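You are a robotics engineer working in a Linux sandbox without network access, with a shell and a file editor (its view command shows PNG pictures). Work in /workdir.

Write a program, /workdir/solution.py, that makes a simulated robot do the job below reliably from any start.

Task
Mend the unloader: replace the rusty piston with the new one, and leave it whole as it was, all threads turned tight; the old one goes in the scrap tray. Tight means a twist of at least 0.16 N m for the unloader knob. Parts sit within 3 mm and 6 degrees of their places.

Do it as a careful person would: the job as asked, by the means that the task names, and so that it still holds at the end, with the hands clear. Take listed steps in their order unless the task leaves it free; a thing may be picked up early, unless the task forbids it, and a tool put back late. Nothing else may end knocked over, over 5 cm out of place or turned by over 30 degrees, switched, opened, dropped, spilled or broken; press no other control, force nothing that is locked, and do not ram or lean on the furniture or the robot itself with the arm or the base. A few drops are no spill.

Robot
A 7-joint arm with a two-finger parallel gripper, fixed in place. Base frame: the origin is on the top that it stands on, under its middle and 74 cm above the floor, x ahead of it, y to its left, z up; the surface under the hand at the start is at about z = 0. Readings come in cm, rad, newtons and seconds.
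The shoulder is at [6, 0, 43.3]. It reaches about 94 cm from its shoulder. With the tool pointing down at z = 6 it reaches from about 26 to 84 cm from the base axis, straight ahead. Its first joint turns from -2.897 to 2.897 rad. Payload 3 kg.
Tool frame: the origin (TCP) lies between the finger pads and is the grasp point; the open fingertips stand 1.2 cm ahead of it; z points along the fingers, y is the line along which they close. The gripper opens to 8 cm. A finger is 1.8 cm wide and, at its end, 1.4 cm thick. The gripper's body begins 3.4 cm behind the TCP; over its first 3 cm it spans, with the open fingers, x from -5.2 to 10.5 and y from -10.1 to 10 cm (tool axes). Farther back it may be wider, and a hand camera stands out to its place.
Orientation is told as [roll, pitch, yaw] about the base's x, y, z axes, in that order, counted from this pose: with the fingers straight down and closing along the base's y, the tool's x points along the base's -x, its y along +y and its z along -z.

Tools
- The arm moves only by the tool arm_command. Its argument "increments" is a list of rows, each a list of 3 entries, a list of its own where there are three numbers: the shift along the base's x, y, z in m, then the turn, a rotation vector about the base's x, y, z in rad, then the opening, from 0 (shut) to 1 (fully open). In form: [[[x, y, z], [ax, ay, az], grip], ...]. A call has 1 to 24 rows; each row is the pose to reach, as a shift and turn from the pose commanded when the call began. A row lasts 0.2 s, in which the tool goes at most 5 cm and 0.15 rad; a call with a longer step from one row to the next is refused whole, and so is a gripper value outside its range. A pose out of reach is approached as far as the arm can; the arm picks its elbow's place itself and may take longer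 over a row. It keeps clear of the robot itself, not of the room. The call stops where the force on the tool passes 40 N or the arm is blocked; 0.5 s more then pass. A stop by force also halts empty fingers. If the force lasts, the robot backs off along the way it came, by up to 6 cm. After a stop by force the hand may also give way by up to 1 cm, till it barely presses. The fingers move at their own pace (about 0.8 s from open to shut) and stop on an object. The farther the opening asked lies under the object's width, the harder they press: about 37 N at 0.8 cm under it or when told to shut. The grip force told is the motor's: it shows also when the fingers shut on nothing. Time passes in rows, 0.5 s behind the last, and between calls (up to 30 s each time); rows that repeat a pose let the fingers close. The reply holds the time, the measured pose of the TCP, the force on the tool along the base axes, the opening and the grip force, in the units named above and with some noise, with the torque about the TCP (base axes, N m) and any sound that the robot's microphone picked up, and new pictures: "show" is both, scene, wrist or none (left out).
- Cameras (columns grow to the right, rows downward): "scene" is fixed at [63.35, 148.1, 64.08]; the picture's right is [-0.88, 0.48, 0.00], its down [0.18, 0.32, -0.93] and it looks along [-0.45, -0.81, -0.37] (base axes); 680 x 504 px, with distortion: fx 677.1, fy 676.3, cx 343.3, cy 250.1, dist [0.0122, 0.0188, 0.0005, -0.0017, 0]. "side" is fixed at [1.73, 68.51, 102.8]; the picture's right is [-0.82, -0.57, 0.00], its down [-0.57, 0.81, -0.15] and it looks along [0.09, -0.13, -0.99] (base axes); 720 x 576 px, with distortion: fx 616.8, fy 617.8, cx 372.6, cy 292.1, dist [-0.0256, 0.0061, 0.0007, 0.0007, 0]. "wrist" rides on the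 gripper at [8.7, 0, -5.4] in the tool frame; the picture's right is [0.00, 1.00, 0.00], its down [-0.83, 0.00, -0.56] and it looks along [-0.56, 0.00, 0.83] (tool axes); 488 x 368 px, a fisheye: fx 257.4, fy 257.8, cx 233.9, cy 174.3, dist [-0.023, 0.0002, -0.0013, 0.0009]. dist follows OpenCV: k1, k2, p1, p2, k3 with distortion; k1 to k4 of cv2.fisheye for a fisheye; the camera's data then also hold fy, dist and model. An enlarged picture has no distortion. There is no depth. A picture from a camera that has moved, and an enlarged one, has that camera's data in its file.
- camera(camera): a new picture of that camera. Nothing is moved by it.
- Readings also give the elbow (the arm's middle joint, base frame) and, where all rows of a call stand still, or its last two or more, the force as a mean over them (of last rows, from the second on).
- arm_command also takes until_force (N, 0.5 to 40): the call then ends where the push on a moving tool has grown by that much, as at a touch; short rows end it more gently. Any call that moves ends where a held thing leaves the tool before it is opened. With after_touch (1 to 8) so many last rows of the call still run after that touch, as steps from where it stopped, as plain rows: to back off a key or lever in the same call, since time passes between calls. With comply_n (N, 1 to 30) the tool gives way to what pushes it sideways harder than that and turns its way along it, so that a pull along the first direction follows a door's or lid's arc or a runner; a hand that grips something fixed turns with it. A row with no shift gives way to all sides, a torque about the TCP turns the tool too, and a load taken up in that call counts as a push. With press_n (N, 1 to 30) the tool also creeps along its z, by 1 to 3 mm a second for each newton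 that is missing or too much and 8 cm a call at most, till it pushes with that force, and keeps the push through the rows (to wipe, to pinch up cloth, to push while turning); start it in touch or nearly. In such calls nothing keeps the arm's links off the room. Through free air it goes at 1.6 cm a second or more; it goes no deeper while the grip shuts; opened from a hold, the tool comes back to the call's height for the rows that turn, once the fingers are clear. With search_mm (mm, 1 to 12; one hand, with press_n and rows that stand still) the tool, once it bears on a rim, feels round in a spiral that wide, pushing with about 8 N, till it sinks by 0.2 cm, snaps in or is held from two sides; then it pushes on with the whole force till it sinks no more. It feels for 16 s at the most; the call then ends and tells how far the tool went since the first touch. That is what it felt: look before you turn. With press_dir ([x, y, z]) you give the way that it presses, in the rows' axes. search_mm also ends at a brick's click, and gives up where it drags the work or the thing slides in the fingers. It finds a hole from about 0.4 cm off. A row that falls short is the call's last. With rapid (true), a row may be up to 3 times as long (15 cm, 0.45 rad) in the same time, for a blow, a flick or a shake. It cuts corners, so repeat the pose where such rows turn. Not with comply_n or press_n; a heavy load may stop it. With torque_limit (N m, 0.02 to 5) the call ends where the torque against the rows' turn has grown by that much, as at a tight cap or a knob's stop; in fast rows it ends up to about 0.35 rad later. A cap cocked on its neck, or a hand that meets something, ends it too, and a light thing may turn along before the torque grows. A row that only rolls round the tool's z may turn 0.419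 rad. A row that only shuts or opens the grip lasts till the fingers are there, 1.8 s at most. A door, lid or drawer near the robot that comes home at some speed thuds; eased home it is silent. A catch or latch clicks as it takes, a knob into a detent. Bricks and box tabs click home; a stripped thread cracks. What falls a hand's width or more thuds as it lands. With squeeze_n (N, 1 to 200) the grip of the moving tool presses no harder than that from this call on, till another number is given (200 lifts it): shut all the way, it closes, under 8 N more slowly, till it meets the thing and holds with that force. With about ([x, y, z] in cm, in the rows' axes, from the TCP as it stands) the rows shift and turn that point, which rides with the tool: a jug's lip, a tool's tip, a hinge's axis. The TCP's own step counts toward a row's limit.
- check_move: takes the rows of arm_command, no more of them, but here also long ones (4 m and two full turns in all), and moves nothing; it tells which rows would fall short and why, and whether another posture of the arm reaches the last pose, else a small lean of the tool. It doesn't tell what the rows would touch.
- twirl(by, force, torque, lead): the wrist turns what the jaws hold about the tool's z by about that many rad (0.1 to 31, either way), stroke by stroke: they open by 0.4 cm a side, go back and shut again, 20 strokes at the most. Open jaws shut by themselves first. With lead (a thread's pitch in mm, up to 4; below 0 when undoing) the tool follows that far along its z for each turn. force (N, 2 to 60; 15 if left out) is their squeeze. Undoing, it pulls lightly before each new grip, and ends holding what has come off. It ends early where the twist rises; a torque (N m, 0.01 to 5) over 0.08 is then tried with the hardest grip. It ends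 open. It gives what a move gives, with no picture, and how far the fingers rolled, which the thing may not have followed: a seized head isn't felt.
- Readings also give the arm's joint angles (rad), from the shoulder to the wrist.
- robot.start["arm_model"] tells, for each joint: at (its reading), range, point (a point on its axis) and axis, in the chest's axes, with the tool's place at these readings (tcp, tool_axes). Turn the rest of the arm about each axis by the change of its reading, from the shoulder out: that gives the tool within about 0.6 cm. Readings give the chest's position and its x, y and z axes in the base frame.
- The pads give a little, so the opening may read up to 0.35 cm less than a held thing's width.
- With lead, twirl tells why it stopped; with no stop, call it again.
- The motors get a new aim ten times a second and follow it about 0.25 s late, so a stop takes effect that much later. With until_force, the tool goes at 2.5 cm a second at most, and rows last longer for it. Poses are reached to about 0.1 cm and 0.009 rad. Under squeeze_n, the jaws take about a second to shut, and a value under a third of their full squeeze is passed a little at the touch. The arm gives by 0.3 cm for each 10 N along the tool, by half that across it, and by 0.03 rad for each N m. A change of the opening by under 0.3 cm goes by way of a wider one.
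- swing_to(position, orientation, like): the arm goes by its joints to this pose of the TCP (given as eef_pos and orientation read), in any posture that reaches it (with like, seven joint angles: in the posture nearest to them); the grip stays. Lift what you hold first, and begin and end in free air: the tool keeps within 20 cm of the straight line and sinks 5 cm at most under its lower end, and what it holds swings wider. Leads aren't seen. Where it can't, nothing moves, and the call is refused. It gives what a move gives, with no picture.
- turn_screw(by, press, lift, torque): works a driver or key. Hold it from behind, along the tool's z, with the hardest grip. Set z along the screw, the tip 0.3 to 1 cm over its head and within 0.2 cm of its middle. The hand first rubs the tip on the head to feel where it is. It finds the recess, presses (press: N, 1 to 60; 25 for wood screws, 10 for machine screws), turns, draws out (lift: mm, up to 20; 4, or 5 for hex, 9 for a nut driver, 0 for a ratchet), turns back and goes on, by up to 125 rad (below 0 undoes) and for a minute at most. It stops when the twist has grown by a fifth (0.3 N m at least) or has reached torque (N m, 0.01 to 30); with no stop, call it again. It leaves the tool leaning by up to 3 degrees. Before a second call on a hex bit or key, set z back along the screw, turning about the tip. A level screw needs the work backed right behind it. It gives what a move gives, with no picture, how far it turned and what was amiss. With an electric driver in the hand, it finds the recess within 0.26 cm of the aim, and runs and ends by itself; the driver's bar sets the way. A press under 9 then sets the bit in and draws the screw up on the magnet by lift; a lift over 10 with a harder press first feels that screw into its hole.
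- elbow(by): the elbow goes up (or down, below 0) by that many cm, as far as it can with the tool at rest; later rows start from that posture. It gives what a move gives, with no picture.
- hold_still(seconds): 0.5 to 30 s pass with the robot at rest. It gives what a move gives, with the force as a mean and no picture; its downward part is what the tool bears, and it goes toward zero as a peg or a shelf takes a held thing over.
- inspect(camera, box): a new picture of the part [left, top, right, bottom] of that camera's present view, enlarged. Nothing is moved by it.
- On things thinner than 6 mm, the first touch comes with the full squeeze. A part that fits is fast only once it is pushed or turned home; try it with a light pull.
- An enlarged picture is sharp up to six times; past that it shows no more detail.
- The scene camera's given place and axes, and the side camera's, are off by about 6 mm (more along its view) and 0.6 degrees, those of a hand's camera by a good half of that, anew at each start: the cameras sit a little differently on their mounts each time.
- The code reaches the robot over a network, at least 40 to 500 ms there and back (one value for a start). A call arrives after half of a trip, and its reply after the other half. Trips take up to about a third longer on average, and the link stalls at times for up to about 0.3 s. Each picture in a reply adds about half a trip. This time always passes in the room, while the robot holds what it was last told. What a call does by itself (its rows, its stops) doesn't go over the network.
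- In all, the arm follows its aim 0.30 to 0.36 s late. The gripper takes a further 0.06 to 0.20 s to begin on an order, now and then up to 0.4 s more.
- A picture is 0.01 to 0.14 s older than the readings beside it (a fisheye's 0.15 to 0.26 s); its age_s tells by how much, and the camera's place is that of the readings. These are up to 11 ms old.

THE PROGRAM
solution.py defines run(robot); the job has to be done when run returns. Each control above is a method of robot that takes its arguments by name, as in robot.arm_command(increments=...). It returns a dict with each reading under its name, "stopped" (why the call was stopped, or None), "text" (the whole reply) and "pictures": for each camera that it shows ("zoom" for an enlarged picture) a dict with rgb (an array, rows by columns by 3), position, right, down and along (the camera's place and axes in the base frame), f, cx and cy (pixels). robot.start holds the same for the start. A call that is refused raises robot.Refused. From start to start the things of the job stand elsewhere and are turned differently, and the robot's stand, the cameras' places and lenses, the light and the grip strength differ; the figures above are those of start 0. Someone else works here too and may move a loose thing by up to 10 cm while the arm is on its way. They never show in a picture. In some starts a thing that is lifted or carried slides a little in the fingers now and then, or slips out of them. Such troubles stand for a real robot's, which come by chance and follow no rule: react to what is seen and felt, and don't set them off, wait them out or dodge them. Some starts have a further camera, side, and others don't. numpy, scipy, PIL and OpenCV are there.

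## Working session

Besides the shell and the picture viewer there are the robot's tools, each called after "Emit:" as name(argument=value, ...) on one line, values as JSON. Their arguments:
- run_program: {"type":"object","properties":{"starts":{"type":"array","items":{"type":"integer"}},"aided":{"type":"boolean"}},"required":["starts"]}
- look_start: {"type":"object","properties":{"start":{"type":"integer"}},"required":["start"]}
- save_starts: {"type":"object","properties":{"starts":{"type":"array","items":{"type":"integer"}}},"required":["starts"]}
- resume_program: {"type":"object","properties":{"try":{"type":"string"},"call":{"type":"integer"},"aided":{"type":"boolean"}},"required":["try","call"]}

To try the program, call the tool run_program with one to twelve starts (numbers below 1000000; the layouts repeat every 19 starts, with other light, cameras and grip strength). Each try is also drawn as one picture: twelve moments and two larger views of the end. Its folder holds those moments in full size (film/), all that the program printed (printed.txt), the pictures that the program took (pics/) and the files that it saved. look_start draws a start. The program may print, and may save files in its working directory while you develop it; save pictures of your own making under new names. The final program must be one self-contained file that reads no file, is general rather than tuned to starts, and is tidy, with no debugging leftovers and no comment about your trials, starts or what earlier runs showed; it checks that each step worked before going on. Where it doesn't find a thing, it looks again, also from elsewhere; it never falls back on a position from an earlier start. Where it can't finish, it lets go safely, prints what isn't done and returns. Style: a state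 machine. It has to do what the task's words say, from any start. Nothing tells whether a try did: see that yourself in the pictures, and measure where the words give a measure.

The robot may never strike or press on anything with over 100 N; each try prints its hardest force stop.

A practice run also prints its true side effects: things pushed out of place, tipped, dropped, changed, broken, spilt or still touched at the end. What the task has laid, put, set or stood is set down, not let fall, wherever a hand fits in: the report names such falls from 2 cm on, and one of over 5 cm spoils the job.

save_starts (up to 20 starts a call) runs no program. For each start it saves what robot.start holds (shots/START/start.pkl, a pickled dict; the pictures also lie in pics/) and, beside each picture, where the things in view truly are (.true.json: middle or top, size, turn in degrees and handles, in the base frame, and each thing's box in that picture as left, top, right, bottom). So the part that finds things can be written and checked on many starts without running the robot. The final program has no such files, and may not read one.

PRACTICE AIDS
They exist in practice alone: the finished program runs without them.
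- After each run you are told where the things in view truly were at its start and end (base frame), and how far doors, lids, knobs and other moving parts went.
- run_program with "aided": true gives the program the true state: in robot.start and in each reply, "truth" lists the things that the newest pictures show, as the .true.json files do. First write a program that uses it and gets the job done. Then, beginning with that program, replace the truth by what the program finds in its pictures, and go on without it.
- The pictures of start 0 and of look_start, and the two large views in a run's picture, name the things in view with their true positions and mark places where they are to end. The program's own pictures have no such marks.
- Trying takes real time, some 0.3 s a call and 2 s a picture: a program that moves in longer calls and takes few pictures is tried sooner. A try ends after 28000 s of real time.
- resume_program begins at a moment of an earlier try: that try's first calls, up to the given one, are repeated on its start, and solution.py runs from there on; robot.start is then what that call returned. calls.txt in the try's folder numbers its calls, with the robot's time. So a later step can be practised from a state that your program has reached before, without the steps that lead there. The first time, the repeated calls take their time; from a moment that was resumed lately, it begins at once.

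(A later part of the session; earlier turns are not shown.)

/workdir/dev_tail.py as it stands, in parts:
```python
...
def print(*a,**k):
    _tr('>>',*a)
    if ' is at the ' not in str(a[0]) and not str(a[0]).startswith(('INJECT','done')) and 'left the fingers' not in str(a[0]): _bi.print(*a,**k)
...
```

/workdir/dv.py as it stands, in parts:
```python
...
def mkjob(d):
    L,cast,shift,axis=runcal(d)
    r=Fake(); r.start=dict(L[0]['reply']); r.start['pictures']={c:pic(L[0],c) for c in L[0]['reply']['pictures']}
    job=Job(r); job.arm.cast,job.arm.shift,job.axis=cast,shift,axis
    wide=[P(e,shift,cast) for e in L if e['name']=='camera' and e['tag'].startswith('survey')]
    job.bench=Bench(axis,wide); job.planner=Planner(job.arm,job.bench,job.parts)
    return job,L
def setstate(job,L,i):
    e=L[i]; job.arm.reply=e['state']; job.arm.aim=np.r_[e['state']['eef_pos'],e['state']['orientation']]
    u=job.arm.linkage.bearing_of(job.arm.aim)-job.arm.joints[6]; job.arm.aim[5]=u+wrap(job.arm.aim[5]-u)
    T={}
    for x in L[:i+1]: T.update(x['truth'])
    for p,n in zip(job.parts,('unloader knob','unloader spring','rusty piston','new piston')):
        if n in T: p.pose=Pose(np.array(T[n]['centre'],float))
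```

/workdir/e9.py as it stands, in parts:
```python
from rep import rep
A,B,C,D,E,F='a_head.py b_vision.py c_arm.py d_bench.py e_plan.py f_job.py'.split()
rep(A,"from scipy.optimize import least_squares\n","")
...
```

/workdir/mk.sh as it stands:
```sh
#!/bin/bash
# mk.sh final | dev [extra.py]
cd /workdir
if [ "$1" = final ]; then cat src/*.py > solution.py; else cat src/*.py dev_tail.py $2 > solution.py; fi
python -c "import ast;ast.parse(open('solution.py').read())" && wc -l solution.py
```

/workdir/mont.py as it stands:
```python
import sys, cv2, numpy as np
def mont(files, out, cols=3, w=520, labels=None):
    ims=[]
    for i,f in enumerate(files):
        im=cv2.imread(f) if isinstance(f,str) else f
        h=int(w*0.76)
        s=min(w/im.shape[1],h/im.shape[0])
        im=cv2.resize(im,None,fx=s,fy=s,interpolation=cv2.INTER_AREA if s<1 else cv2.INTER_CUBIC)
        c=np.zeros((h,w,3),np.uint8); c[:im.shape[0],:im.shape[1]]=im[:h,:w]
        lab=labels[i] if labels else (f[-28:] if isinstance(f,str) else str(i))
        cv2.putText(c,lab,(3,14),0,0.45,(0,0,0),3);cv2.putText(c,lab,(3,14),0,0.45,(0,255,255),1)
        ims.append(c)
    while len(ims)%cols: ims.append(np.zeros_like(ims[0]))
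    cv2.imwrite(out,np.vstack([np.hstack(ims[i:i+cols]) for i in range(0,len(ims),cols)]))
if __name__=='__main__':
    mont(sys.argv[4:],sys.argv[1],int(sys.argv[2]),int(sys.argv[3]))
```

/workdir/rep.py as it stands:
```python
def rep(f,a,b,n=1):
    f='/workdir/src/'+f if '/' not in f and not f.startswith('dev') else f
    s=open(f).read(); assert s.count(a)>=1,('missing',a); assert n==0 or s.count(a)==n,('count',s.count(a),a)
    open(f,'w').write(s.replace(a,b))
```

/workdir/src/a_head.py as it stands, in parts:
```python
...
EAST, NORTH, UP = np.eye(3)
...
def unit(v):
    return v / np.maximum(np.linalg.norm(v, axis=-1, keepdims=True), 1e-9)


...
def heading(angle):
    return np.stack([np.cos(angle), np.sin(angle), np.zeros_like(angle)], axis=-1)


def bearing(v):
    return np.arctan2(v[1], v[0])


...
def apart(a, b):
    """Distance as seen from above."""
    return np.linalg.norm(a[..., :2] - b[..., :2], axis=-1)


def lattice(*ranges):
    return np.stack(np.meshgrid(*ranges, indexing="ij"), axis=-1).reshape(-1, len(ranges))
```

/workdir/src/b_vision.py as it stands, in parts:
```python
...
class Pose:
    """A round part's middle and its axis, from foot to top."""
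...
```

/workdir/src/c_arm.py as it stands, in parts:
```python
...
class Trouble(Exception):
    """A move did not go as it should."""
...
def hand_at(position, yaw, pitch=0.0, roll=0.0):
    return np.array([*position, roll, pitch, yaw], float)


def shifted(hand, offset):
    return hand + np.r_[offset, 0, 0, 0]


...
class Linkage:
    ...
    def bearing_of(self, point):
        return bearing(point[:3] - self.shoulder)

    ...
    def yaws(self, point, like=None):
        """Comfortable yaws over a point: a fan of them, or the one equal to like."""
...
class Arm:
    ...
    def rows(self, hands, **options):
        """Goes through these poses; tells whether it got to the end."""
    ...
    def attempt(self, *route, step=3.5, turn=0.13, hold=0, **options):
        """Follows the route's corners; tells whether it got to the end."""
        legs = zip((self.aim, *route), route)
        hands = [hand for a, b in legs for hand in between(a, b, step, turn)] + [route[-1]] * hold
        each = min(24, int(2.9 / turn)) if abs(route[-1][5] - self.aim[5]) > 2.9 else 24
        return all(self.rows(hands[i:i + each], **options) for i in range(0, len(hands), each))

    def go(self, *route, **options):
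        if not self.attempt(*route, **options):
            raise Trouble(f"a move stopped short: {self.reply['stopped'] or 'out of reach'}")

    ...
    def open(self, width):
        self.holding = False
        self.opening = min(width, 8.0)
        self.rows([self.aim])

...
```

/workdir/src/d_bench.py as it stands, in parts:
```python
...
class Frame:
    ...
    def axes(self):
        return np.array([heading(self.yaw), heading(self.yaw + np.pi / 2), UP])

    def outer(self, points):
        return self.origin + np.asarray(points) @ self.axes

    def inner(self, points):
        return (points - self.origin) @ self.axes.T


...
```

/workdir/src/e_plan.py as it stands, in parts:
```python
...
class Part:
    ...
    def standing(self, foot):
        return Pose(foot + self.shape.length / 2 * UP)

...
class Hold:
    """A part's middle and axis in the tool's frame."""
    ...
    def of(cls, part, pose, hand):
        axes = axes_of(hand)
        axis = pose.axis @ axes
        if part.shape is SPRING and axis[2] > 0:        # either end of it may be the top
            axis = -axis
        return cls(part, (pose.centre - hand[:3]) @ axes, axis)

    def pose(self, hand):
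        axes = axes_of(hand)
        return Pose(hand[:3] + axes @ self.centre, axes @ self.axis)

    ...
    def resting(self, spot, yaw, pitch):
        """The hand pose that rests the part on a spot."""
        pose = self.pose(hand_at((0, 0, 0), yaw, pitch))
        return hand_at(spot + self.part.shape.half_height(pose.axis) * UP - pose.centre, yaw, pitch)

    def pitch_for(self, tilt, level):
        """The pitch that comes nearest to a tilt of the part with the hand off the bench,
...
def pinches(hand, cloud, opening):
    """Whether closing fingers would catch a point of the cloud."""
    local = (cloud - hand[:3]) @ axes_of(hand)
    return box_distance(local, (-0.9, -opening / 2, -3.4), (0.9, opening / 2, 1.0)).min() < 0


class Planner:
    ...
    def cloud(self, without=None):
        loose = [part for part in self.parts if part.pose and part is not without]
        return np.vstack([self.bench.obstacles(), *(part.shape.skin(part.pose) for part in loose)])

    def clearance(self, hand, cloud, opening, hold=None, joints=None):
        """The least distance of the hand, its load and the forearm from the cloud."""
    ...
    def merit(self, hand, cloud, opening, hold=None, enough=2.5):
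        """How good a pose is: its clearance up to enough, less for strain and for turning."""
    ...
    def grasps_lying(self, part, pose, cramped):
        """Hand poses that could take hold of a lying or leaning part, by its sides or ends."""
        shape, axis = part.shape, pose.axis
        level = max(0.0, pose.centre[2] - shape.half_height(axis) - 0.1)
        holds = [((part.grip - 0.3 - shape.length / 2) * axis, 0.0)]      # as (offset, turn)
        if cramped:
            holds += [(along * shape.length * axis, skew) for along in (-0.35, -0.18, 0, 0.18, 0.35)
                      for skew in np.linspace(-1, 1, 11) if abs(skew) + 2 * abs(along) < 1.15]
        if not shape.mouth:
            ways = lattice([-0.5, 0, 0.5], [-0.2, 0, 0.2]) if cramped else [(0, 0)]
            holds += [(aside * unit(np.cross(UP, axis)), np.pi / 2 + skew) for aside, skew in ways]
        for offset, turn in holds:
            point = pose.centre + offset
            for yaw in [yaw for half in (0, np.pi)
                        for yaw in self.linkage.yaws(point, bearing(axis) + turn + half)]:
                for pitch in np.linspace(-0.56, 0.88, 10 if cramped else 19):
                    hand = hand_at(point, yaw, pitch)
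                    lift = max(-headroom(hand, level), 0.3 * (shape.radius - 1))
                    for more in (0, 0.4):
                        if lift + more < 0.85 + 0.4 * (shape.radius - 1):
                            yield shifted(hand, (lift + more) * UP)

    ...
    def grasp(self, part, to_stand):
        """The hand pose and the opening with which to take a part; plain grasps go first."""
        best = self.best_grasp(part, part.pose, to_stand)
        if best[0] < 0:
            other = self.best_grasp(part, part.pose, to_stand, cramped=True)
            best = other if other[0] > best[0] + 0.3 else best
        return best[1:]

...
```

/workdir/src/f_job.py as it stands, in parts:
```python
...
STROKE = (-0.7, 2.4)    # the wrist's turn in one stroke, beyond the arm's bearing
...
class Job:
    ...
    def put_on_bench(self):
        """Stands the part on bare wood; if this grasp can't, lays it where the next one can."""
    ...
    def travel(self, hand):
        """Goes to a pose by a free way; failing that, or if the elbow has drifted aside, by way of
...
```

Emit:
run_program(starts=[213,214,215,216,217,218,219,220], aided=true)

```text
start 213: the program ran to its end; ended at 937 s after 494 calls; force stops 0; side effects: none; picture: runs/025_start213/film.png
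truly, at the start (base frame, cm): new piston middle [39.9, 59.7, 2.5], turned -21.0 degrees; unloader knob middle [41.7, 50.2, 9.7], turned -135.0 degrees; scrap top [31.5, 37.1, 0.4], turned -138.0 degrees; unloader leaflet middle [53.9, 28.2, 13.3], turned -127.0 degrees
truly, at the end (base frame, cm): new piston middle [41.7, 50.2, 7.9], turned -20.0 degrees; unloader knob middle [41.7, 50.2, 9.7], turned -69.0 degrees; rusty piston middle [31.5, 36.8, 2.9], turned -135.0 degrees; scrap top [31.5, 37.1, 0.4], turned -138.0 degrees; scrap tray middle [31.5, 37.1, 1.6], turned -138.0 degrees; unloader leaflet middle [53.9, 28.2, 13.3], turned -127.0 degrees; manifold nut middle [59.3, 69.9, 1.0], turned 65.0 degrees; manifold nut middle [63.7, 65.3, 1.0], turned 90.0 degrees; seal housing middle [63.4, 73.9, 0.6], turned 50.0 degrees; water seal middle [67.5, 69.2, 0.5], turned 50.0 degrees; pump manifold middle [76.7, 66.1, 2.6], turned -132.0 degrees; water seal middle [71.6, 73.3, 0.5], turned 93.0 degrees; seal housing middle [67.5, 78.1, 0.6], turned 93.0 degrees
the knob took a twist of 0.42 N m

start 214: the program ran to its end; ended at 630 s after 419 calls; force stops 0; side effects: none; picture: runs/025_start214/film.png
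truly, at the start (base frame, cm): new piston middle [71.5, -13.8, 2.5], turned -49.0 degrees; unloader knob middle [57.3, -20.5, 9.7], turned 135.0 degrees; scrap top [44.2, -10.2, 0.4], turned 132.0 degrees; unloader leaflet middle [39.6, -49.0, 13.3], turned 131.0 degrees; scrap tray middle [44.2, -10.2, 1.6], turned 132.0 degrees
truly, at the end (base frame, cm): new piston middle [57.2, -20.5, 7.9], turned -52.0 degrees; unloader knob middle [57.3, -20.5, 9.7], turned -49.0 degrees; rusty piston middle [44.4, -9.6, 2.9], turned 129.0 degrees; scrap top [44.2, -10.2, 0.4], turned 132.0 degrees; scrap tray middle [44.2, -10.2, 1.6], turned 132.0 degrees; manifold nut middle [77.0, -38.1, 1.0], turned -25.0 degrees; manifold nut middle [72.4, -42.4, 1.0], turned 0.0 degrees; unloader leaflet middle [39.6, -49.0, 13.3], turned 131.0 degrees; seal housing middle [81.1, -42.1, 0.6], turned -40.0 degrees; water seal middle [76.3, -46.3, 0.5], turned -40.0 degrees; pump manifold middle [73.2, -55.5, 2.6], turned 138.0 degrees; water seal middle [80.4, -50.4, 0.5], turned 3.0 degrees; seal housing middle [85.2, -46.2, 0.6], turned 3.0 degrees
TEST mode 0
insert: test drop
the knob took a twist of 0.53 N m

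start 215: the program ran to its end; ended at 696 s after 399 calls; force stops 0; side effects: none; picture: runs/025_start215/film.png
truly, at the start (base frame, cm): new piston middle [57.0, -27.6, 2.5], turned 100.0 degrees; unloader knob middle [53.7, -16.9, 9.7], turned 135.0 degrees; scrap top [40.7, -6.7, 0.4], turned 132.0 degrees; unloader leaflet middle [33.2, -29.8, 13.3], turned 150.0 degrees; manifold nut middle [68.9, -38.9, 1.0], turned 0.0 degrees
truly, at the end (base frame, cm): new piston middle [53.8, -16.9, 7.9], turned 150.0 degrees; unloader knob middle [53.7, -16.9, 9.7], turned -161.0 degrees; rusty piston middle [40.8, -6.6, 2.9], turned 62.0 degrees; scrap top [40.6, -6.7, 0.4], turned 132.0 degrees; unloader leaflet middle [33.2, -29.8, 13.3], turned 150.0 degrees; scrap tray middle [40.6, -6.7, 1.6], turned 132.0 degrees; manifold nut middle [73.5, -34.5, 1.0], turned -25.0 degrees; manifold nut middle [68.9, -38.9, 1.0], turned 0.0 degrees; seal housing middle [77.5, -38.6, 0.6], turned -40.0 degrees; water seal middle [72.8, -42.8, 0.5], turned -40.0 degrees; pump manifold middle [69.7, -51.9, 2.6], turned 138.0 degrees; water seal middle [76.9, -46.9, 0.5], turned 3.0 degrees; seal housing middle [81.6, -42.7, 0.6], turned 3.0 degrees
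TEST mode 1
insert: test drop
the knob took a twist of 0.48 N m

start 216: the program ran to its end; ended at 604 s after 404 calls; force stops 0; side effects: none; picture: runs/025_start216/film.png
truly, at the start (base frame, cm): new piston middle [40.6, 66.7, 2.5], turned 165.0 degrees; unloader knob middle [41.7, 50.2, 9.7], turned -135.0 degrees; scrap top [31.5, 37.1, 0.4], turned -138.0 degrees
truly, at the end (base frame, cm): new piston middle [41.7, 50.2, 7.9], turned 165.0 degrees; unloader knob middle [41.7, 50.2, 9.7], turned -55.0 degrees; rusty piston middle [31.5, 37.0, 2.9], turned -134.0 degrees; scrap top [31.5, 37.1, 0.4], turned -138.0 degrees; scrap tray middle [31.5, 37.1, 1.6], turned -138.0 degrees; manifold nut middle [59.3, 69.9, 1.0], turned 65.0 degrees; manifold nut middle [63.7, 65.3, 1.0], turned 90.0 degrees; unloader leaflet middle [69.3, 29.9, 13.3], turned -121.0 degrees; seal housing middle [63.4, 73.9, 0.6], turned 50.0 degrees; water seal middle [67.5, 69.2, 0.5], turned 50.0 degrees; pump manifold middle [76.7, 66.1, 2.6], turned -132.0 degrees; water seal middle [71.6, 73.3, 0.5], turned 93.0 degrees; seal housing middle [67.5, 78.1, 0.6], turned 93.0 degrees
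TEST mode 2
insert: test drop
the knob took a twist of 0.51 N m

start 217: the program ran to its end; ended at 534 s after 365 calls; force stops 0; side effects: none; picture: runs/025_start217/film.png
truly, at the start (base frame, cm): new piston middle [75.2, 21.6, 2.5], turned 90.0 degrees; unloader knob middle [60.0, 11.0, 9.7], turned 180.0 degrees; scrap top [43.5, 9.0, 0.4], turned 177.0 degrees; scrap tray middle [43.5, 9.0, 1.6], turned 177.0 degrees; unloader leaflet middle [46.6, -20.8, 13.3], turned -170.0 degrees
truly, at the end (base frame, cm): new piston middle [60.0, 11.0, 7.9], turned 92.0 degrees; unloader knob middle [60.0, 11.0, 9.7], turned -52.0 degrees; rusty piston middle [43.5, 8.8, 2.9], turned -178.0 degrees; scrap top [43.5, 9.0, 0.4], turned 177.0 degrees; scrap tray middle [43.5, 9.0, 1.6], turned 177.0 degrees; manifold nut middle [86.4, 12.5, 1.0], turned 20.0 degrees; manifold nut middle [86.2, 6.2, 1.0], turned 45.0 degrees; unloader leaflet middle [46.6, -20.8, 13.3], turned -170.0 degrees; seal housing middle [92.1, 12.5, 0.6], turned 5.0 degrees; water seal middle [91.7, 6.2, 0.5], turned 5.0 degrees; pump manifold middle [96.0, -2.5, 2.6], turned -177.0 degrees; water seal middle [97.5, 6.2, 0.5], turned 48.0 degrees; seal housing middle [97.9, 12.5, 0.6], turned 48.0 degrees
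TEST mode 0
insert: test drop
the knob took a twist of 0.41 N m

start 218: the program ran to its end; ended at 603 s after 370 calls; force stops 0; side effects: none; picture: runs/025_start218/film.png
truly, at the start (base frame, cm): new piston middle [71.0, 21.1, 2.5], turned -148.0 degrees; unloader knob middle [60.0, 11.0, 9.7], turned 180.0 degrees; scrap top [43.5, 9.0, 0.4], turned 177.0 degrees; scrap tray middle [43.5, 9.0, 1.6], turned 177.0 degrees
truly, at the end (base frame, cm): new piston middle [60.0, 11.0, 7.9], turned -147.0 degrees; unloader knob middle [60.0, 11.0, 9.7], turned -12.0 degrees; rusty piston middle [43.4, 9.1, 2.9], turned -178.0 degrees; scrap top [43.5, 9.0, 0.4], turned 177.0 degrees; scrap tray middle [43.5, 9.0, 1.6], turned 177.0 degrees; manifold nut middle [86.4, 12.5, 1.0], turned 20.0 degrees; manifold nut middle [86.2, 6.2, 1.0], turned 45.0 degrees; unloader leaflet middle [50.1, -24.4, 13.3], turned -174.0 degrees; seal housing middle [92.1, 12.5, 0.6], turned 5.0 degrees; water seal middle [91.7, 6.2, 0.5], turned 5.0 degrees; pump manifold middle [96.0, -2.5, 2.6], turned -177.0 degrees; water seal middle [97.5, 6.2, 0.5], turned 48.0 degrees; seal housing middle [97.9, 12.5, 0.6], turned 48.0 degrees
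TEST mode 1
insert: test drop
the knob took a twist of 0.49 N m

start 219: the program ran to its end; ended at 985 s after 495 calls; force stops 0; side effects: none; picture: runs/025_start219/film.png
truly, at the start (base frame, cm): new piston middle [38.7, -22.5, 2.5], turned 93.0 degrees; unloader knob middle [53.7, -17.0, 9.7], turned 135.0 degrees; scrap top [55.4, -31.7, 0.4], turned -61.0 degrees; trigger lock middle [60.3, 48.5, 1.0], turned 40.0 degrees
truly, at the end (base frame, cm): new piston middle [53.7, -16.9, 7.9], turned 148.0 degrees; unloader spring middle [53.7, -16.9, 10.6], turned -50.0 degrees; unloader knob middle [42.1, -33.6, 2.1], turned -140.0 degrees; rusty piston middle [55.5, -31.7, 2.9], turned -142.0 degrees; scrap top [55.4, -31.7, 0.4], turned -61.0 degrees; unloader leaflet middle [27.6, -35.9, 13.3], turned 127.0 degrees; scrap tray middle [55.4, -31.7, 1.6], turned -61.0 degrees; manifold nut middle [68.9, -38.9, 1.0], turned 0.0 degrees; manifold nut middle [73.5, -34.6, 1.0], turned -25.0 degrees; pump manifold middle [69.7, -52.0, 2.6], turned 138.0 degrees; water seal middle [72.8, -42.8, 0.5], turned -40.0 degrees; seal housing middle [77.5, -38.6, 0.6], turned -40.0 degrees; water seal middle [76.9, -46.9, 0.5], turned 3.0 degrees
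TEST mode 1
insert: test drop
pick_up: the hand touched something on its way down to the knob
pick_up: the hand touched something on its way down to the knob
pick_up: the hand touched something on its way down to the knob
pick_up: the hand touched something on its way down to the knob
pick_up: the hand touched something on its way down to the knob
pick_up: the hand touched something on its way down to the knob
pick_up: the hand touched something on its way down to the knob
pick_up: the hand touched something on its way down to the knob
pick_up: the hand touched something on its way down to the knob
pick_up: the hand touched something on its way down to the knob
pick_up: the hand touched something on its way down to the knob
pick_up: the hand touched something on its way down to the knob
pick_up: the hand touched something on its way down to the knob
stopped, as the knob would not go to the unloader; not done: knob to the unloader, tightening the knob

start 220: the program ran to its end; ended at 605 s after 385 calls; force stops 0; side effects: none; picture: runs/025_start220/film.png
truly, at the start (base frame, cm): new piston middle [50.1, 34.0, 2.5], turned -75.0 degrees; unloader knob middle [60.0, 21.0, 9.7], turned 180.0 degrees; scrap top [43.5, 19.0, 0.4], turned 177.0 degrees; unloader leaflet middle [57.8, -14.0, 13.3], turned 177.0 degrees
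truly, at the end (base frame, cm): new piston middle [60.0, 21.0, 7.9], turned -73.0 degrees; unloader knob middle [60.0, 21.0, 9.7], turned -31.0 degrees; rusty piston middle [43.4, 19.4, 2.9], turned -174.0 degrees; scrap top [43.5, 19.0, 0.4], turned 177.0 degrees; scrap tray middle [43.5, 19.0, 1.6], turned 177.0 degrees; manifold nut middle [86.4, 22.5, 1.0], turned 20.0 degrees; manifold nut middle [86.2, 16.2, 1.0], turned 45.0 degrees; unloader leaflet middle [57.8, -14.0, 13.3], turned 177.0 degrees; seal housing middle [92.1, 22.5, 0.6], turned 5.0 degrees; water seal middle [91.7, 16.2, 0.5], turned 5.0 degrees; pump manifold middle [96.0, 7.5, 2.6], turned -177.0 degrees; water seal middle [97.5, 16.2, 0.5], turned 48.0 degrees; seal housing middle [97.9, 22.5, 0.6], turned 48.0 degrees
the new piston has slid by 2.0 cm and 0.01 rad in the fingers
TEST mode 0
insert: test drop
the knob took a twist of 0.45 N m
```

```bash
cd /workdir; for s in 213 214 215 216 217 218 220; do echo == $s; awk '/locate knob/{n++} n>=3' runs/025_start$s/trace.txt | grep -E 'check_spring|TEST|spring|False|examine|>>' | cut -c1-170 | head -14; done
```

```text
== 213
>> insert: the part left the fingers
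      280 confirm False [61.18 54.14  2.9 ] ax[ 0.  0. -1.] s0.71 | true [61.2, 54.0, 2.9] tilt 180 yaw -158.0
      286 examine True [61.11 54.12  2.93] ax[-0.    0.01 -1.  ] s0.57 | true [61.2, 54.0, 2.9] tilt 180 yaw -158.0
[287 t545] check_spring knob
      303 confirm False [31.72 58.25  3.05] ax[ 0.88 -0.04 -0.47] s0.00 | true [30.8, 58.4, 2.1] tilt 90 yaw -93.0
      306 confirm False [30.65 58.39  2.  ] ax[ 1.   -0.06  0.  ] s0.80 | true [30.8, 58.4, 2.1] tilt 90 yaw -93.0
      312 examine True [30.69 58.41  2.04] ax[ 1.   -0.06 -0.02] s0.62 | true [30.8, 58.4, 2.1] tilt 90 yaw -93.0
[313 t605] check_spring knob
[334 t648] check_spring knob
>> the knob is at the unloader
>> the knob took a twist of 0.42 N m
>> done: the new piston is in, the knob is tight and the rusty piston is in the tray
== 214
>> TEST mode 0
>> insert: test drop
      233 confirm False [ 56.53 -32.56   2.  ] ax[-0.73 -0.69  0.  ] s0.78 | true [56.5, -32.7, 2.1] tilt 90 yaw -46.0
      239 examine True [ 56.52 -32.6    2.05] ax[-0.72 -0.69 -0.01] s0.65 | true [56.5, -32.7, 2.1] tilt 90 yaw -46.0
[240 t365] check_spring knob
[260 t401] check_spring knob
>> the knob is at the unloader
>> the knob took a twist of 0.53 N m
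>> done: the new piston is in, the knob is tight and the rusty piston is in the tray
== 215
>> TEST mode 1
>> insert: test drop
      241 confirm False [61.35 -7.    2.  ] ax[0.99 0.13 0.  ] s0.79 | true [61.4, -6.8, 2.1] tilt 90 yaw 97.0
      247 examine True [61.34 -6.9   2.1 ] ax[0.99 0.12 0.  ] s0.67 | true [61.4, -6.8, 2.1] tilt 90 yaw 97.0
[248 t428] check_spring knob
[267 t468] check_spring knob
>> the knob is at the unloader
>> the knob took a twist of 0.48 N m
>> done: the new piston is in, the knob is tight and the rusty piston is in the tray
== 216
      221 confirm False None | true [39.1, 59.2, 2.9] tilt 0 yaw 26.0
>> TEST mode 2
>> insert: test drop
      246 confirm False [18.99 43.07  2.  ] ax[ 1.   -0.02  0.  ] s0.79 | true [19.1, 43.1, 2.1] tilt 90 yaw -91.0
      252 examine True [19.   43.13  2.13] ax[ 1.   -0.02  0.01] s0.64 | true [19.1, 43.1, 2.1] tilt 90 yaw -91.0
[253 t372] check_spring knob
[272 t405] check_spring knob
>> the knob is at the unloader
>> the knob took a twist of 0.51 N m
>> done: the new piston is in, the knob is tight and the rusty piston is in the tray
== 217
>> TEST mode 0
>> insert: test drop
[228 t332] check_spring knob
>> the knob is at the unloader
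>> the knob took a twist of 0.41 N m
>> done: the new piston is in, the knob is tight and the rusty piston is in the tray
== 218
>> TEST mode 1
>> insert: test drop
[231 t371] check_spring knob
>> the knob is at the unloader
>> the knob took a twist of 0.49 N m
>> done: the new piston is in, the knob is tight and the rusty piston is in the tray
== 220
>> TEST mode 0
>> insert: test drop
[249 t390] check_spring knob
>> the knob is at the unloader
>> the knob took a twist of 0.45 N m
>> done: the new piston is in, the knob is tight and the rusty piston is in the tray
```

```bash
cd /workdir && awk '/TEST/{n++} n>=1' runs/025_start219/trace.txt | cut -c1-200 | head -60
```

```text
>> TEST mode 1
>> insert: test drop
[256 t418] recover knob
[259 t425] locate knob
      260 sightings []
      263 sightings ['[ 42.18 -33.73   2.  ] ax[-0.63  0.77  0.  ] s0.53']
      263 confirm False [ 42.18 -33.73   2.  ] ax[-0.63  0.77  0.  ] s0.53 | true [42.1, -33.6, 2.1] tilt 90 yaw -140.0
      270 examine True [ 42.07 -33.64   2.09] ax[-0.64  0.77  0.01] s0.62 | true [42.1, -33.6, 2.1] tilt 90 yaw -140.0
[271 t444] check_spring knob
      272 confirm True [ 53.71 -16.98  10.55] ax[0. 0. 1.] s0.79 | true [53.7, -16.9, 10.6] tilt 180 yaw -50.0
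[273 t448] pick_up knob
>> pick_up: the hand touched something on its way down to the knob
[277 t466] recover knob
[280 t472] locate knob
      279 confirm False [ 42.07 -33.64   2.09] ax[-0.64  0.77  0.01] s0.62 | true [42.1, -33.6, 2.1] tilt 90 yaw -140.0
      282 sightings ['[ 42.09 -33.62   2.  ] ax[-0.65  0.76  0.  ] s0.80']
      282 confirm False [ 42.09 -33.62   2.  ] ax[-0.65  0.76  0.  ] s0.80 | true [42.1, -33.6, 2.1] tilt 90 yaw -140.0
      288 examine True [ 42.06 -33.65   2.08] ax[-0.65  0.76  0.01] s0.62 | true [42.1, -33.6, 2.1] tilt 90 yaw -140.0
[289 t488] check_spring knob
      290 confirm True [ 53.69 -16.98  10.54] ax[0. 0. 1.] s0.79 | true [53.7, -16.9, 10.6] tilt 180 yaw -50.0
[291 t493] pick_up knob
>> pick_up: the hand touched something on its way down to the knob
[294 t507] recover knob
[297 t514] locate knob
      296 confirm False [ 42.06 -33.65   2.08] ax[-0.65  0.76  0.01] s0.62 | true [42.1, -33.6, 2.1] tilt 90 yaw -140.0
      299 sightings ['[ 42.14 -33.66   2.  ] ax[-0.64  0.77  0.  ] s0.75']
      299 confirm False [ 42.14 -33.66   2.  ] ax[-0.64  0.77  0.  ] s0.75 | true [42.1, -33.6, 2.1] tilt 90 yaw -140.0
      306 examine True [ 42.07 -33.64   2.08] ax[-0.64  0.77  0.01] s0.63 | true [42.1, -33.6, 2.1] tilt 90 yaw -140.0
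[307 t532] check_spring knob
      308 confirm True [ 53.69 -16.98  10.57] ax[0. 0. 1.] s0.78 | true [53.7, -16.9, 10.6] tilt 180 yaw -50.0
[309 t537] pick_up knob
>> pick_up: the hand touched something on its way down to the knob
[313 t554] recover knob
[316 t560] locate knob
      315 confirm False [ 42.07 -33.64   2.08] ax[-0.64  0.77  0.01] s0.63 | true [42.1, -33.6, 2.1] tilt 90 yaw -140.0
      318 sightings ['[ 42.09 -33.66   2.  ] ax[-0.65  0.76  0.  ] s0.78']
      318 confirm False [ 42.09 -33.66   2.  ] ax[-0.65  0.76  0.  ] s0.78 | true [42.1, -33.6, 2.1] tilt 90 yaw -140.0
      324 examine True [ 42.06 -33.66   2.06] ax[-0.65  0.76  0.01] s0.63 | true [42.1, -33.6, 2.1] tilt 90 yaw -140.0
[325 t576] check_spring knob
      326 confirm True [ 53.72 -16.98  10.55] ax[0. 0. 1.] s0.78 | true [53.7, -16.9, 10.6] tilt 180 yaw -50.0
[327 t580] pick_up knob
>> pick_up: the hand touched something on its way down to the knob
[330 t594] recover knob
[333 t601] locate knob
      332 confirm False [ 42.06 -33.66   2.06] ax[-0.65  0.76  0.01] s0.63 | true [42.1, -33.6, 2.1] tilt 90 yaw -140.0
      335 sightings ['[ 42.13 -33.68   2.  ] ax[-0.64  0.76  0.  ] s0.75']
      335 confirm False [ 42.13 -33.68   2.  ] ax[-0.64  0.76  0.  ] s0.75 | true [42.1, -33.6, 2.1] tilt 90 yaw -140.0
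      342 examine True [ 42.08 -33.63   2.08] ax[-0.64  0.77  0.  ] s0.65 | true [42.1, -33.6, 2.1] tilt 90 yaw -140.0
[343 t619] check_spring knob
      344 confirm True [ 53.68 -16.98  10.59] ax[0. 0. 1.] s0.78 | true [53.7, -16.9, 10.6] tilt 180 yaw -50.0
[345 t623] pick_up knob
>> pick_up: the hand touched something on its way down to the knob
[348 t635] recover knob
[351 t642] locate knob
      350 confirm False [ 42.08 -33.63   2.08] ax[-0.64  0.77  0.  ] s0.65 | true [42.1, -33.6, 2.1] tilt 90 yaw -140.0
      353 sightings ['[ 42.05 -33.68   2.  ] ax[-0.64  0.77  0.  ] s0.76']
      353 confirm False [ 42.05 -33.68   2.  ] ax[-0.64  0.77  0.  ] s0.76 | true [42.1, -33.6, 2.1] tilt 90 yaw -140.0
      360 examine True [ 42.08 -33.64   2.05] ax[-0.64  0.77 -0.  ] s0.66 | true [42.1, -33.6, 2.1] tilt 90 yaw -140.0
[361 t658] check_spring knob
      362 confirm True [ 53.64 -16.94  10.65] ax[0. 0. 1.] s0.80 | true [53.7, -16.9, 10.6] tilt 180 yaw -50.0
```

View /workdir/runs/025_start219/film.png

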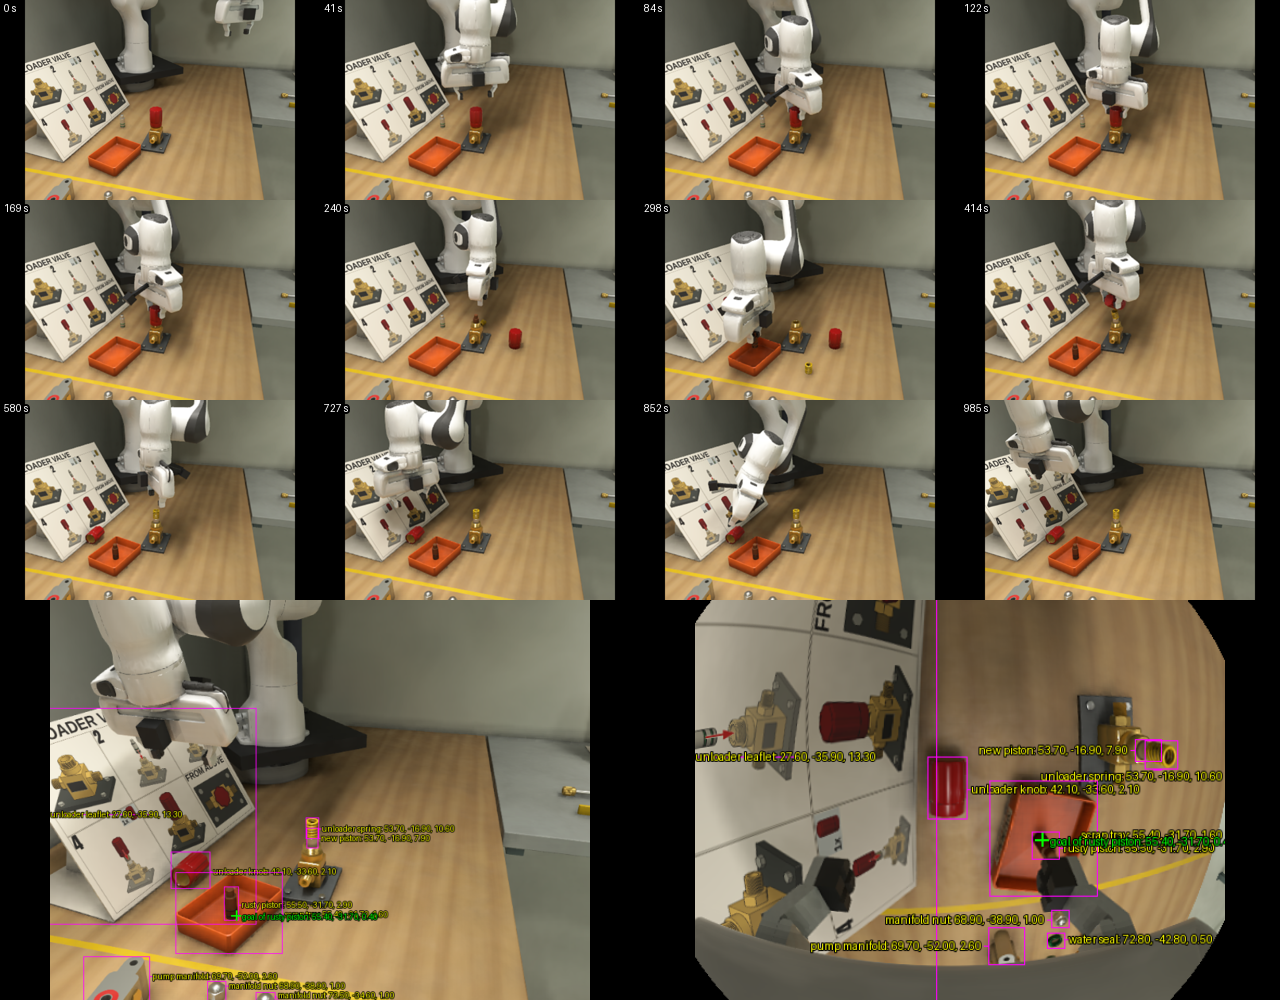

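```bash
cd /workdir && python - <<'E'
from rep import rep
rep('e_plan.py',"""        if not shape.mouth:
            ways = lattice([-0.5, 0, 0.5], [-0.2, 0, 0.2]) if cramped else [(0, 0)]
            holds += [(aside * unit(np.cross(UP, axis)), np.pi / 2 + skew) for aside, skew in ways]
""","""        if cramped:     # a finger would slip into an open mouth, so that is taken by its rim
            asides = (shape.radius - 0.7) * np.array([-1, 1]) if shape.mouth else [-0.5, 0, 0.5]
            ways = lattice(asides, [-0.2, 0, 0.2])
        else:
            ways = [] if shape.mouth else [(0, 0)]
        holds += [(aside * unit(np.cross(UP, axis)), np.pi / 2 + skew) for aside, skew in ways]
""")
E
cat > t52.py <<'E'
# parts lying against the leaflet's foot or the tray's outer walls
from dv import *
import sys
for name in sys.argv[1:]:
    job,L=mkjob('runs/'+name); setstate(job,L,183); b=job.bench; pl=job.planner
    for p in job.parts: p.pose=None
    print(name,'leaflet',b.leaflet and b.leaflet.inner(b.axis))
    for part in (job.knob,job.old,job.spring):
        r=part.shape.radius; cases=[]
        if b.leaflet:
            x0=b.leaflet.inner(b.axis)[0]
            cases+=[('leaf%+d'%d,b.leaflet.outer([np.clip(x0+d,-18,18),-r*0.62-0.05,r]),b.leaflet.axes[0]*s) for d,s in ((-12,1),(0,-1),(12,1))]
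        cases+=[('trayx%+d'%s,b.tray.outer([s*(6.55+r),0,r]),b.tray.axes[1]) for s in (-1,1)]
        cases+=[('trayy%+d'%s,b.tray.outer([0,s*(5.05+r),r]),b.tray.axes[0]) for s in (-1,1)]
        cases+=[('platey%+d'%s,b.plate.outer([0,s*(4.05+r),r]),b.plate.axes[0]) for s in (-1,1)]
        cases+=[('platex%+d'%s,b.plate.outer([s*(5.05+r),0,r]),b.plate.axes[1]) for s in (-1,1)]
        out=[]
        for n,c,ax in cases:
            part.pose=pose=Pose(c,ax); cl=pl.cloud(part); h,o=pl.grasp(part,True)
            if h is None: out.append(n+':far%d'%apart(c,job.arm.linkage.shoulder)); continue
            g=min(pl.clearance(h+[0,0,z,0,0,0],cl,o) for z in (0,1,2,3,4,5.5))
            out.append('%s:%.1f%s%s'%(n,g,'E' if Hold.of(part,pose,h).endwise else '','P' if pinches(h,cl,o) else ''))
        part.pose=None
        print('  ',part.name[:6],' '.join(out),flush=True)
E
(timeout 550 python t52.py 025_start219 025_start213 025_start215 > v/a.txt 2>&1 & timeout 550 python t52.py 025_start214 025_start217 022_start208 > v/b.txt 2>&1; wait); cat v/a.txt v/b.txt
```

```text
025_start219 leaflet [ -0.56 -21.     0.  ]
   knob leaf-12:0.4E leaf+0:1.7E leaf+12:1.7E trayx-1:1.2E trayx+1:0.1E trayy-1:1.0E trayy+1:1.2E platey-1:0.5 platey+1:0.2E platex-1:0.3 platex+1:0.5
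   rusty  leaf-12:-0.2E leaf+0:0.4E leaf+12:0.4E trayx-1:0.5E trayx+1:-0.4E trayy-1:0.1E trayy+1:0.3E platey-1:0.4E platey+1:-0.1E platex-1:-0.1P platex+1:0.4E
   spring leaf-12:-0.8E leaf+0:0.4E leaf+12:0.4E trayx-1:0.6E trayx+1:0.2E trayy-1:0.4E trayy+1:0.4E platey-1:0.4E platey+1:0.3E platex-1:-0.6E platex+1:0.4E
025_start213 leaflet [ -9.72 -13.17   0.  ]
   knob leaf-12:1.2E leaf+0:0.3E leaf+12:0.7E trayx-1:1.2E trayx+1:0.9E trayy-1:1.2E trayy+1:1.1E platey-1:0.9E platey+1:1.4E platex-1:0.8E platex+1:0.4
   rusty  leaf-12:-0.8E leaf+0:0.1E leaf+12:0.1E trayx-1:0.5E trayx+1:0.3E trayy-1:0.3E trayy+1:0.5E platey-1:0.2E platey+1:0.4E platex-1:0.3E platex+1:0.3E
   spring leaf-12:-0.8E leaf+0:0.0E leaf+12:0.0E trayx-1:0.6E trayx+1:0.4E trayy-1:0.4E trayy+1:0.6E platey-1:0.2E platey+1:0.4E platex-1:0.4E platex+1:0.4E
025_start215 leaflet [-10.81 -11.79   0.  ]
   knob leaf-12:0.8E leaf+0:-1.5E leaf+12:1.1E trayx-1:0.8E trayx+1:1.0E trayy-1:1.2E trayy+1:1.1E platey-1:0.5 platey+1:0.6 platex-1:0.5 platex+1:0.5E
   rusty  leaf-12:-0.8E leaf+0:-0.8E leaf+12:-0.8E trayx-1:0.3E trayx+1:0.3E trayy-1:0.3E trayy+1:0.4E platey-1:0.4E platey+1:-1.4E platex-1:0.4E platex+1:0.2E
   spring leaf-12:-0.8E leaf+0:-0.9E leaf+12:-0.9E trayx-1:0.4E trayx+1:0.4E trayy-1:0.4E trayy+1:0.4E platey-1:0.4E platey+1:-0.1E platex-1:0.4E platex+1:0.1E
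025_start214 leaflet [ 10.51 -21.81   0.  ]
   knob leaf-12:1.7E leaf+0:1.7E leaf+12:1.8E trayx-1:0.8E trayx+1:1.2E trayy-1:2.3E trayy+1:2.1E platey-1:0.5 platey+1:0.5 platex-1:0.5 platex+1:0.5E
   rusty  leaf-12:0.4E leaf+0:0.4E leaf+12:-0.8E trayx-1:0.3E trayx+1:0.5E trayy-1:0.5E trayy+1:0.5E platey-1:0.4E platey+1:0.2E platex-1:0.3E platex+1:0.2E
   spring leaf-12:0.4E leaf+0:0.4E leaf+12:-0.8E trayx-1:0.4E trayx+1:0.6E trayy-1:0.6E trayy+1:0.6E platey-1:0.4E platey+1:0.3E platex-1:0.4E platex+1:0.1E
025_start217 leaflet [-17.8  -19.34   0.  ]
   knob leaf-12:1.4E leaf+0:1.4E leaf+12:1.2E trayx-1:0.9E trayx+1:1.2E trayy-1:2.4E trayy+1:2.4E platey-1:0.5 platey+1:0.5 platex-1:0.9E platex+1:0.5
   rusty  leaf-12:-0.8E leaf+0:0.4E leaf+12:0.4E trayx-1:0.3E trayx+1:0.3E trayy-1:0.3E trayy+1:0.5E platey-1:0.4E platey+1:0.4E platex-1:0.3E platex+1:0.3E
   spring leaf-12:-0.8E leaf+0:0.4E leaf+12:0.4E trayx-1:0.4E trayx+1:0.4E trayy-1:0.6E trayy+1:0.6E platey-1:0.3E platey+1:0.4E platex-1:0.4E platex+1:0.4E
022_start208 leaflet [  0.85 -20.96   0.  ]
   knob leaf-12:1.7E leaf+0:1.7E leaf+12:0.5E trayx-1:1.2E trayx+1:0.7E trayy-1:1.6E trayy+1:2.4E platey-1:0.5 platey+1:0.5 platex-1:0.7E platex+1:0.4
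   rusty  leaf-12:0.4E leaf+0:0.4E leaf+12:0.4E trayx-1:0.5E trayx+1:0.3E trayy-1:0.3E trayy+1:0.5E platey-1:0.4E platey+1:0.4E platex-1:0.3E platex+1:0.3E
   spring leaf-12:0.4E leaf+0:0.4E leaf+12:0.4E trayx-1:0.6E trayx+1:0.4E trayy-1:0.4E trayy+1:0.6E platey-1:0.3E platey+1:0.4E platex-1:0.4E platex+1:0.4E
```

```bash
cd /workdir && cat > x4.py <<'E'
def DEV(L,job):
    rng=np.random.default_rng(int(L.start['pictures']['wrist']['rgb'].astype(np.int64).sum())%100000)
    st={'n':0}; old=job.insert
    def insert():
        arm=job.arm; b=job.bench
        fake=abs(job.axis[0]-60)<1 and abs(job.axis[1]-11)<1
        if fake and job.hold.part is job.spring and st['n']==0:
            st['n']=-1; job.put_on_bench(); job.spring.pose=job.spring.standing(job.axis+9.2*UP); job.spring.last_seen=job.spring.pose.centre; job.steps.pop(0); job.tries=0
            print('TEST spring left on the bench'); return job.locate
        if job.hold.part is job.knob and st['n']<=0:
            st['n']=1; mode=int(rng.integers(0,3)); d=heading(rng.uniform(0,6.28))
            y=np.clip(arm.aim[5],*(arm.linkage.bearing_of(job.axis)+np.array(STROKE)))
            if fake or apart(b.tray.origin,np.array([55.4,-31.7]))<1.5:
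                job.travel(hand_at(job.axis+5*d+17*UP,y))
                arm.go(hand_at(job.axis+4*d+(11.3+4.3)*UP,y))
                arm.attempt(hand_at(job.axis-2*d+(11.3+4.3)*UP,y),step=1.5,until_force=15)
                job.travel(hand_at(job.axis+9*heading(bearing(d)+1.5)+12*UP,y))
                print('TEST as before'); arm.open(5.0); raise Trouble('test drop')
            # lay it along the leaflet's foot and let it roll there
            x0=np.clip(b.leaflet.inner(job.axis)[0]+rng.uniform(-8,8),-14,14); best=None
            for x in (x0,x0-8,x0+8):
              for half in (0,np.pi):
                p=b.leaflet.outer([x,-8.5,0])
                for yaw in arm.linkage.yaws(p,b.leaflet.yaw+half):
                    pitch=job.hold.pitch_for(np.pi/2,0)[0]
                    h=shifted(job.hold.resting(p,yaw,min(pitch,1.1)),3.5*UP); m=job.planner.merit(h,job.planner.cloud(),5,job.hold)
                    if best is None or m>best[0]: best=(m,h)
            job.travel(best[1]); n=b.leaflet.axes[1]
            job.travel(shifted(best[1],-3*n+2*UP))
            arm.opening=5.6; arm.holding=False
            arm.rows([shifted(arm.aim,k*n) for k in (0.0,1.0,2.2,3.4,3.6)])
            print('TEST roll to leaflet'); raise Trouble('test drop')
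        return old()
    insert.__name__='insert'; job.insert=insert
E
./mk.sh dev x4.py
```

```text
1794 solution.py
```

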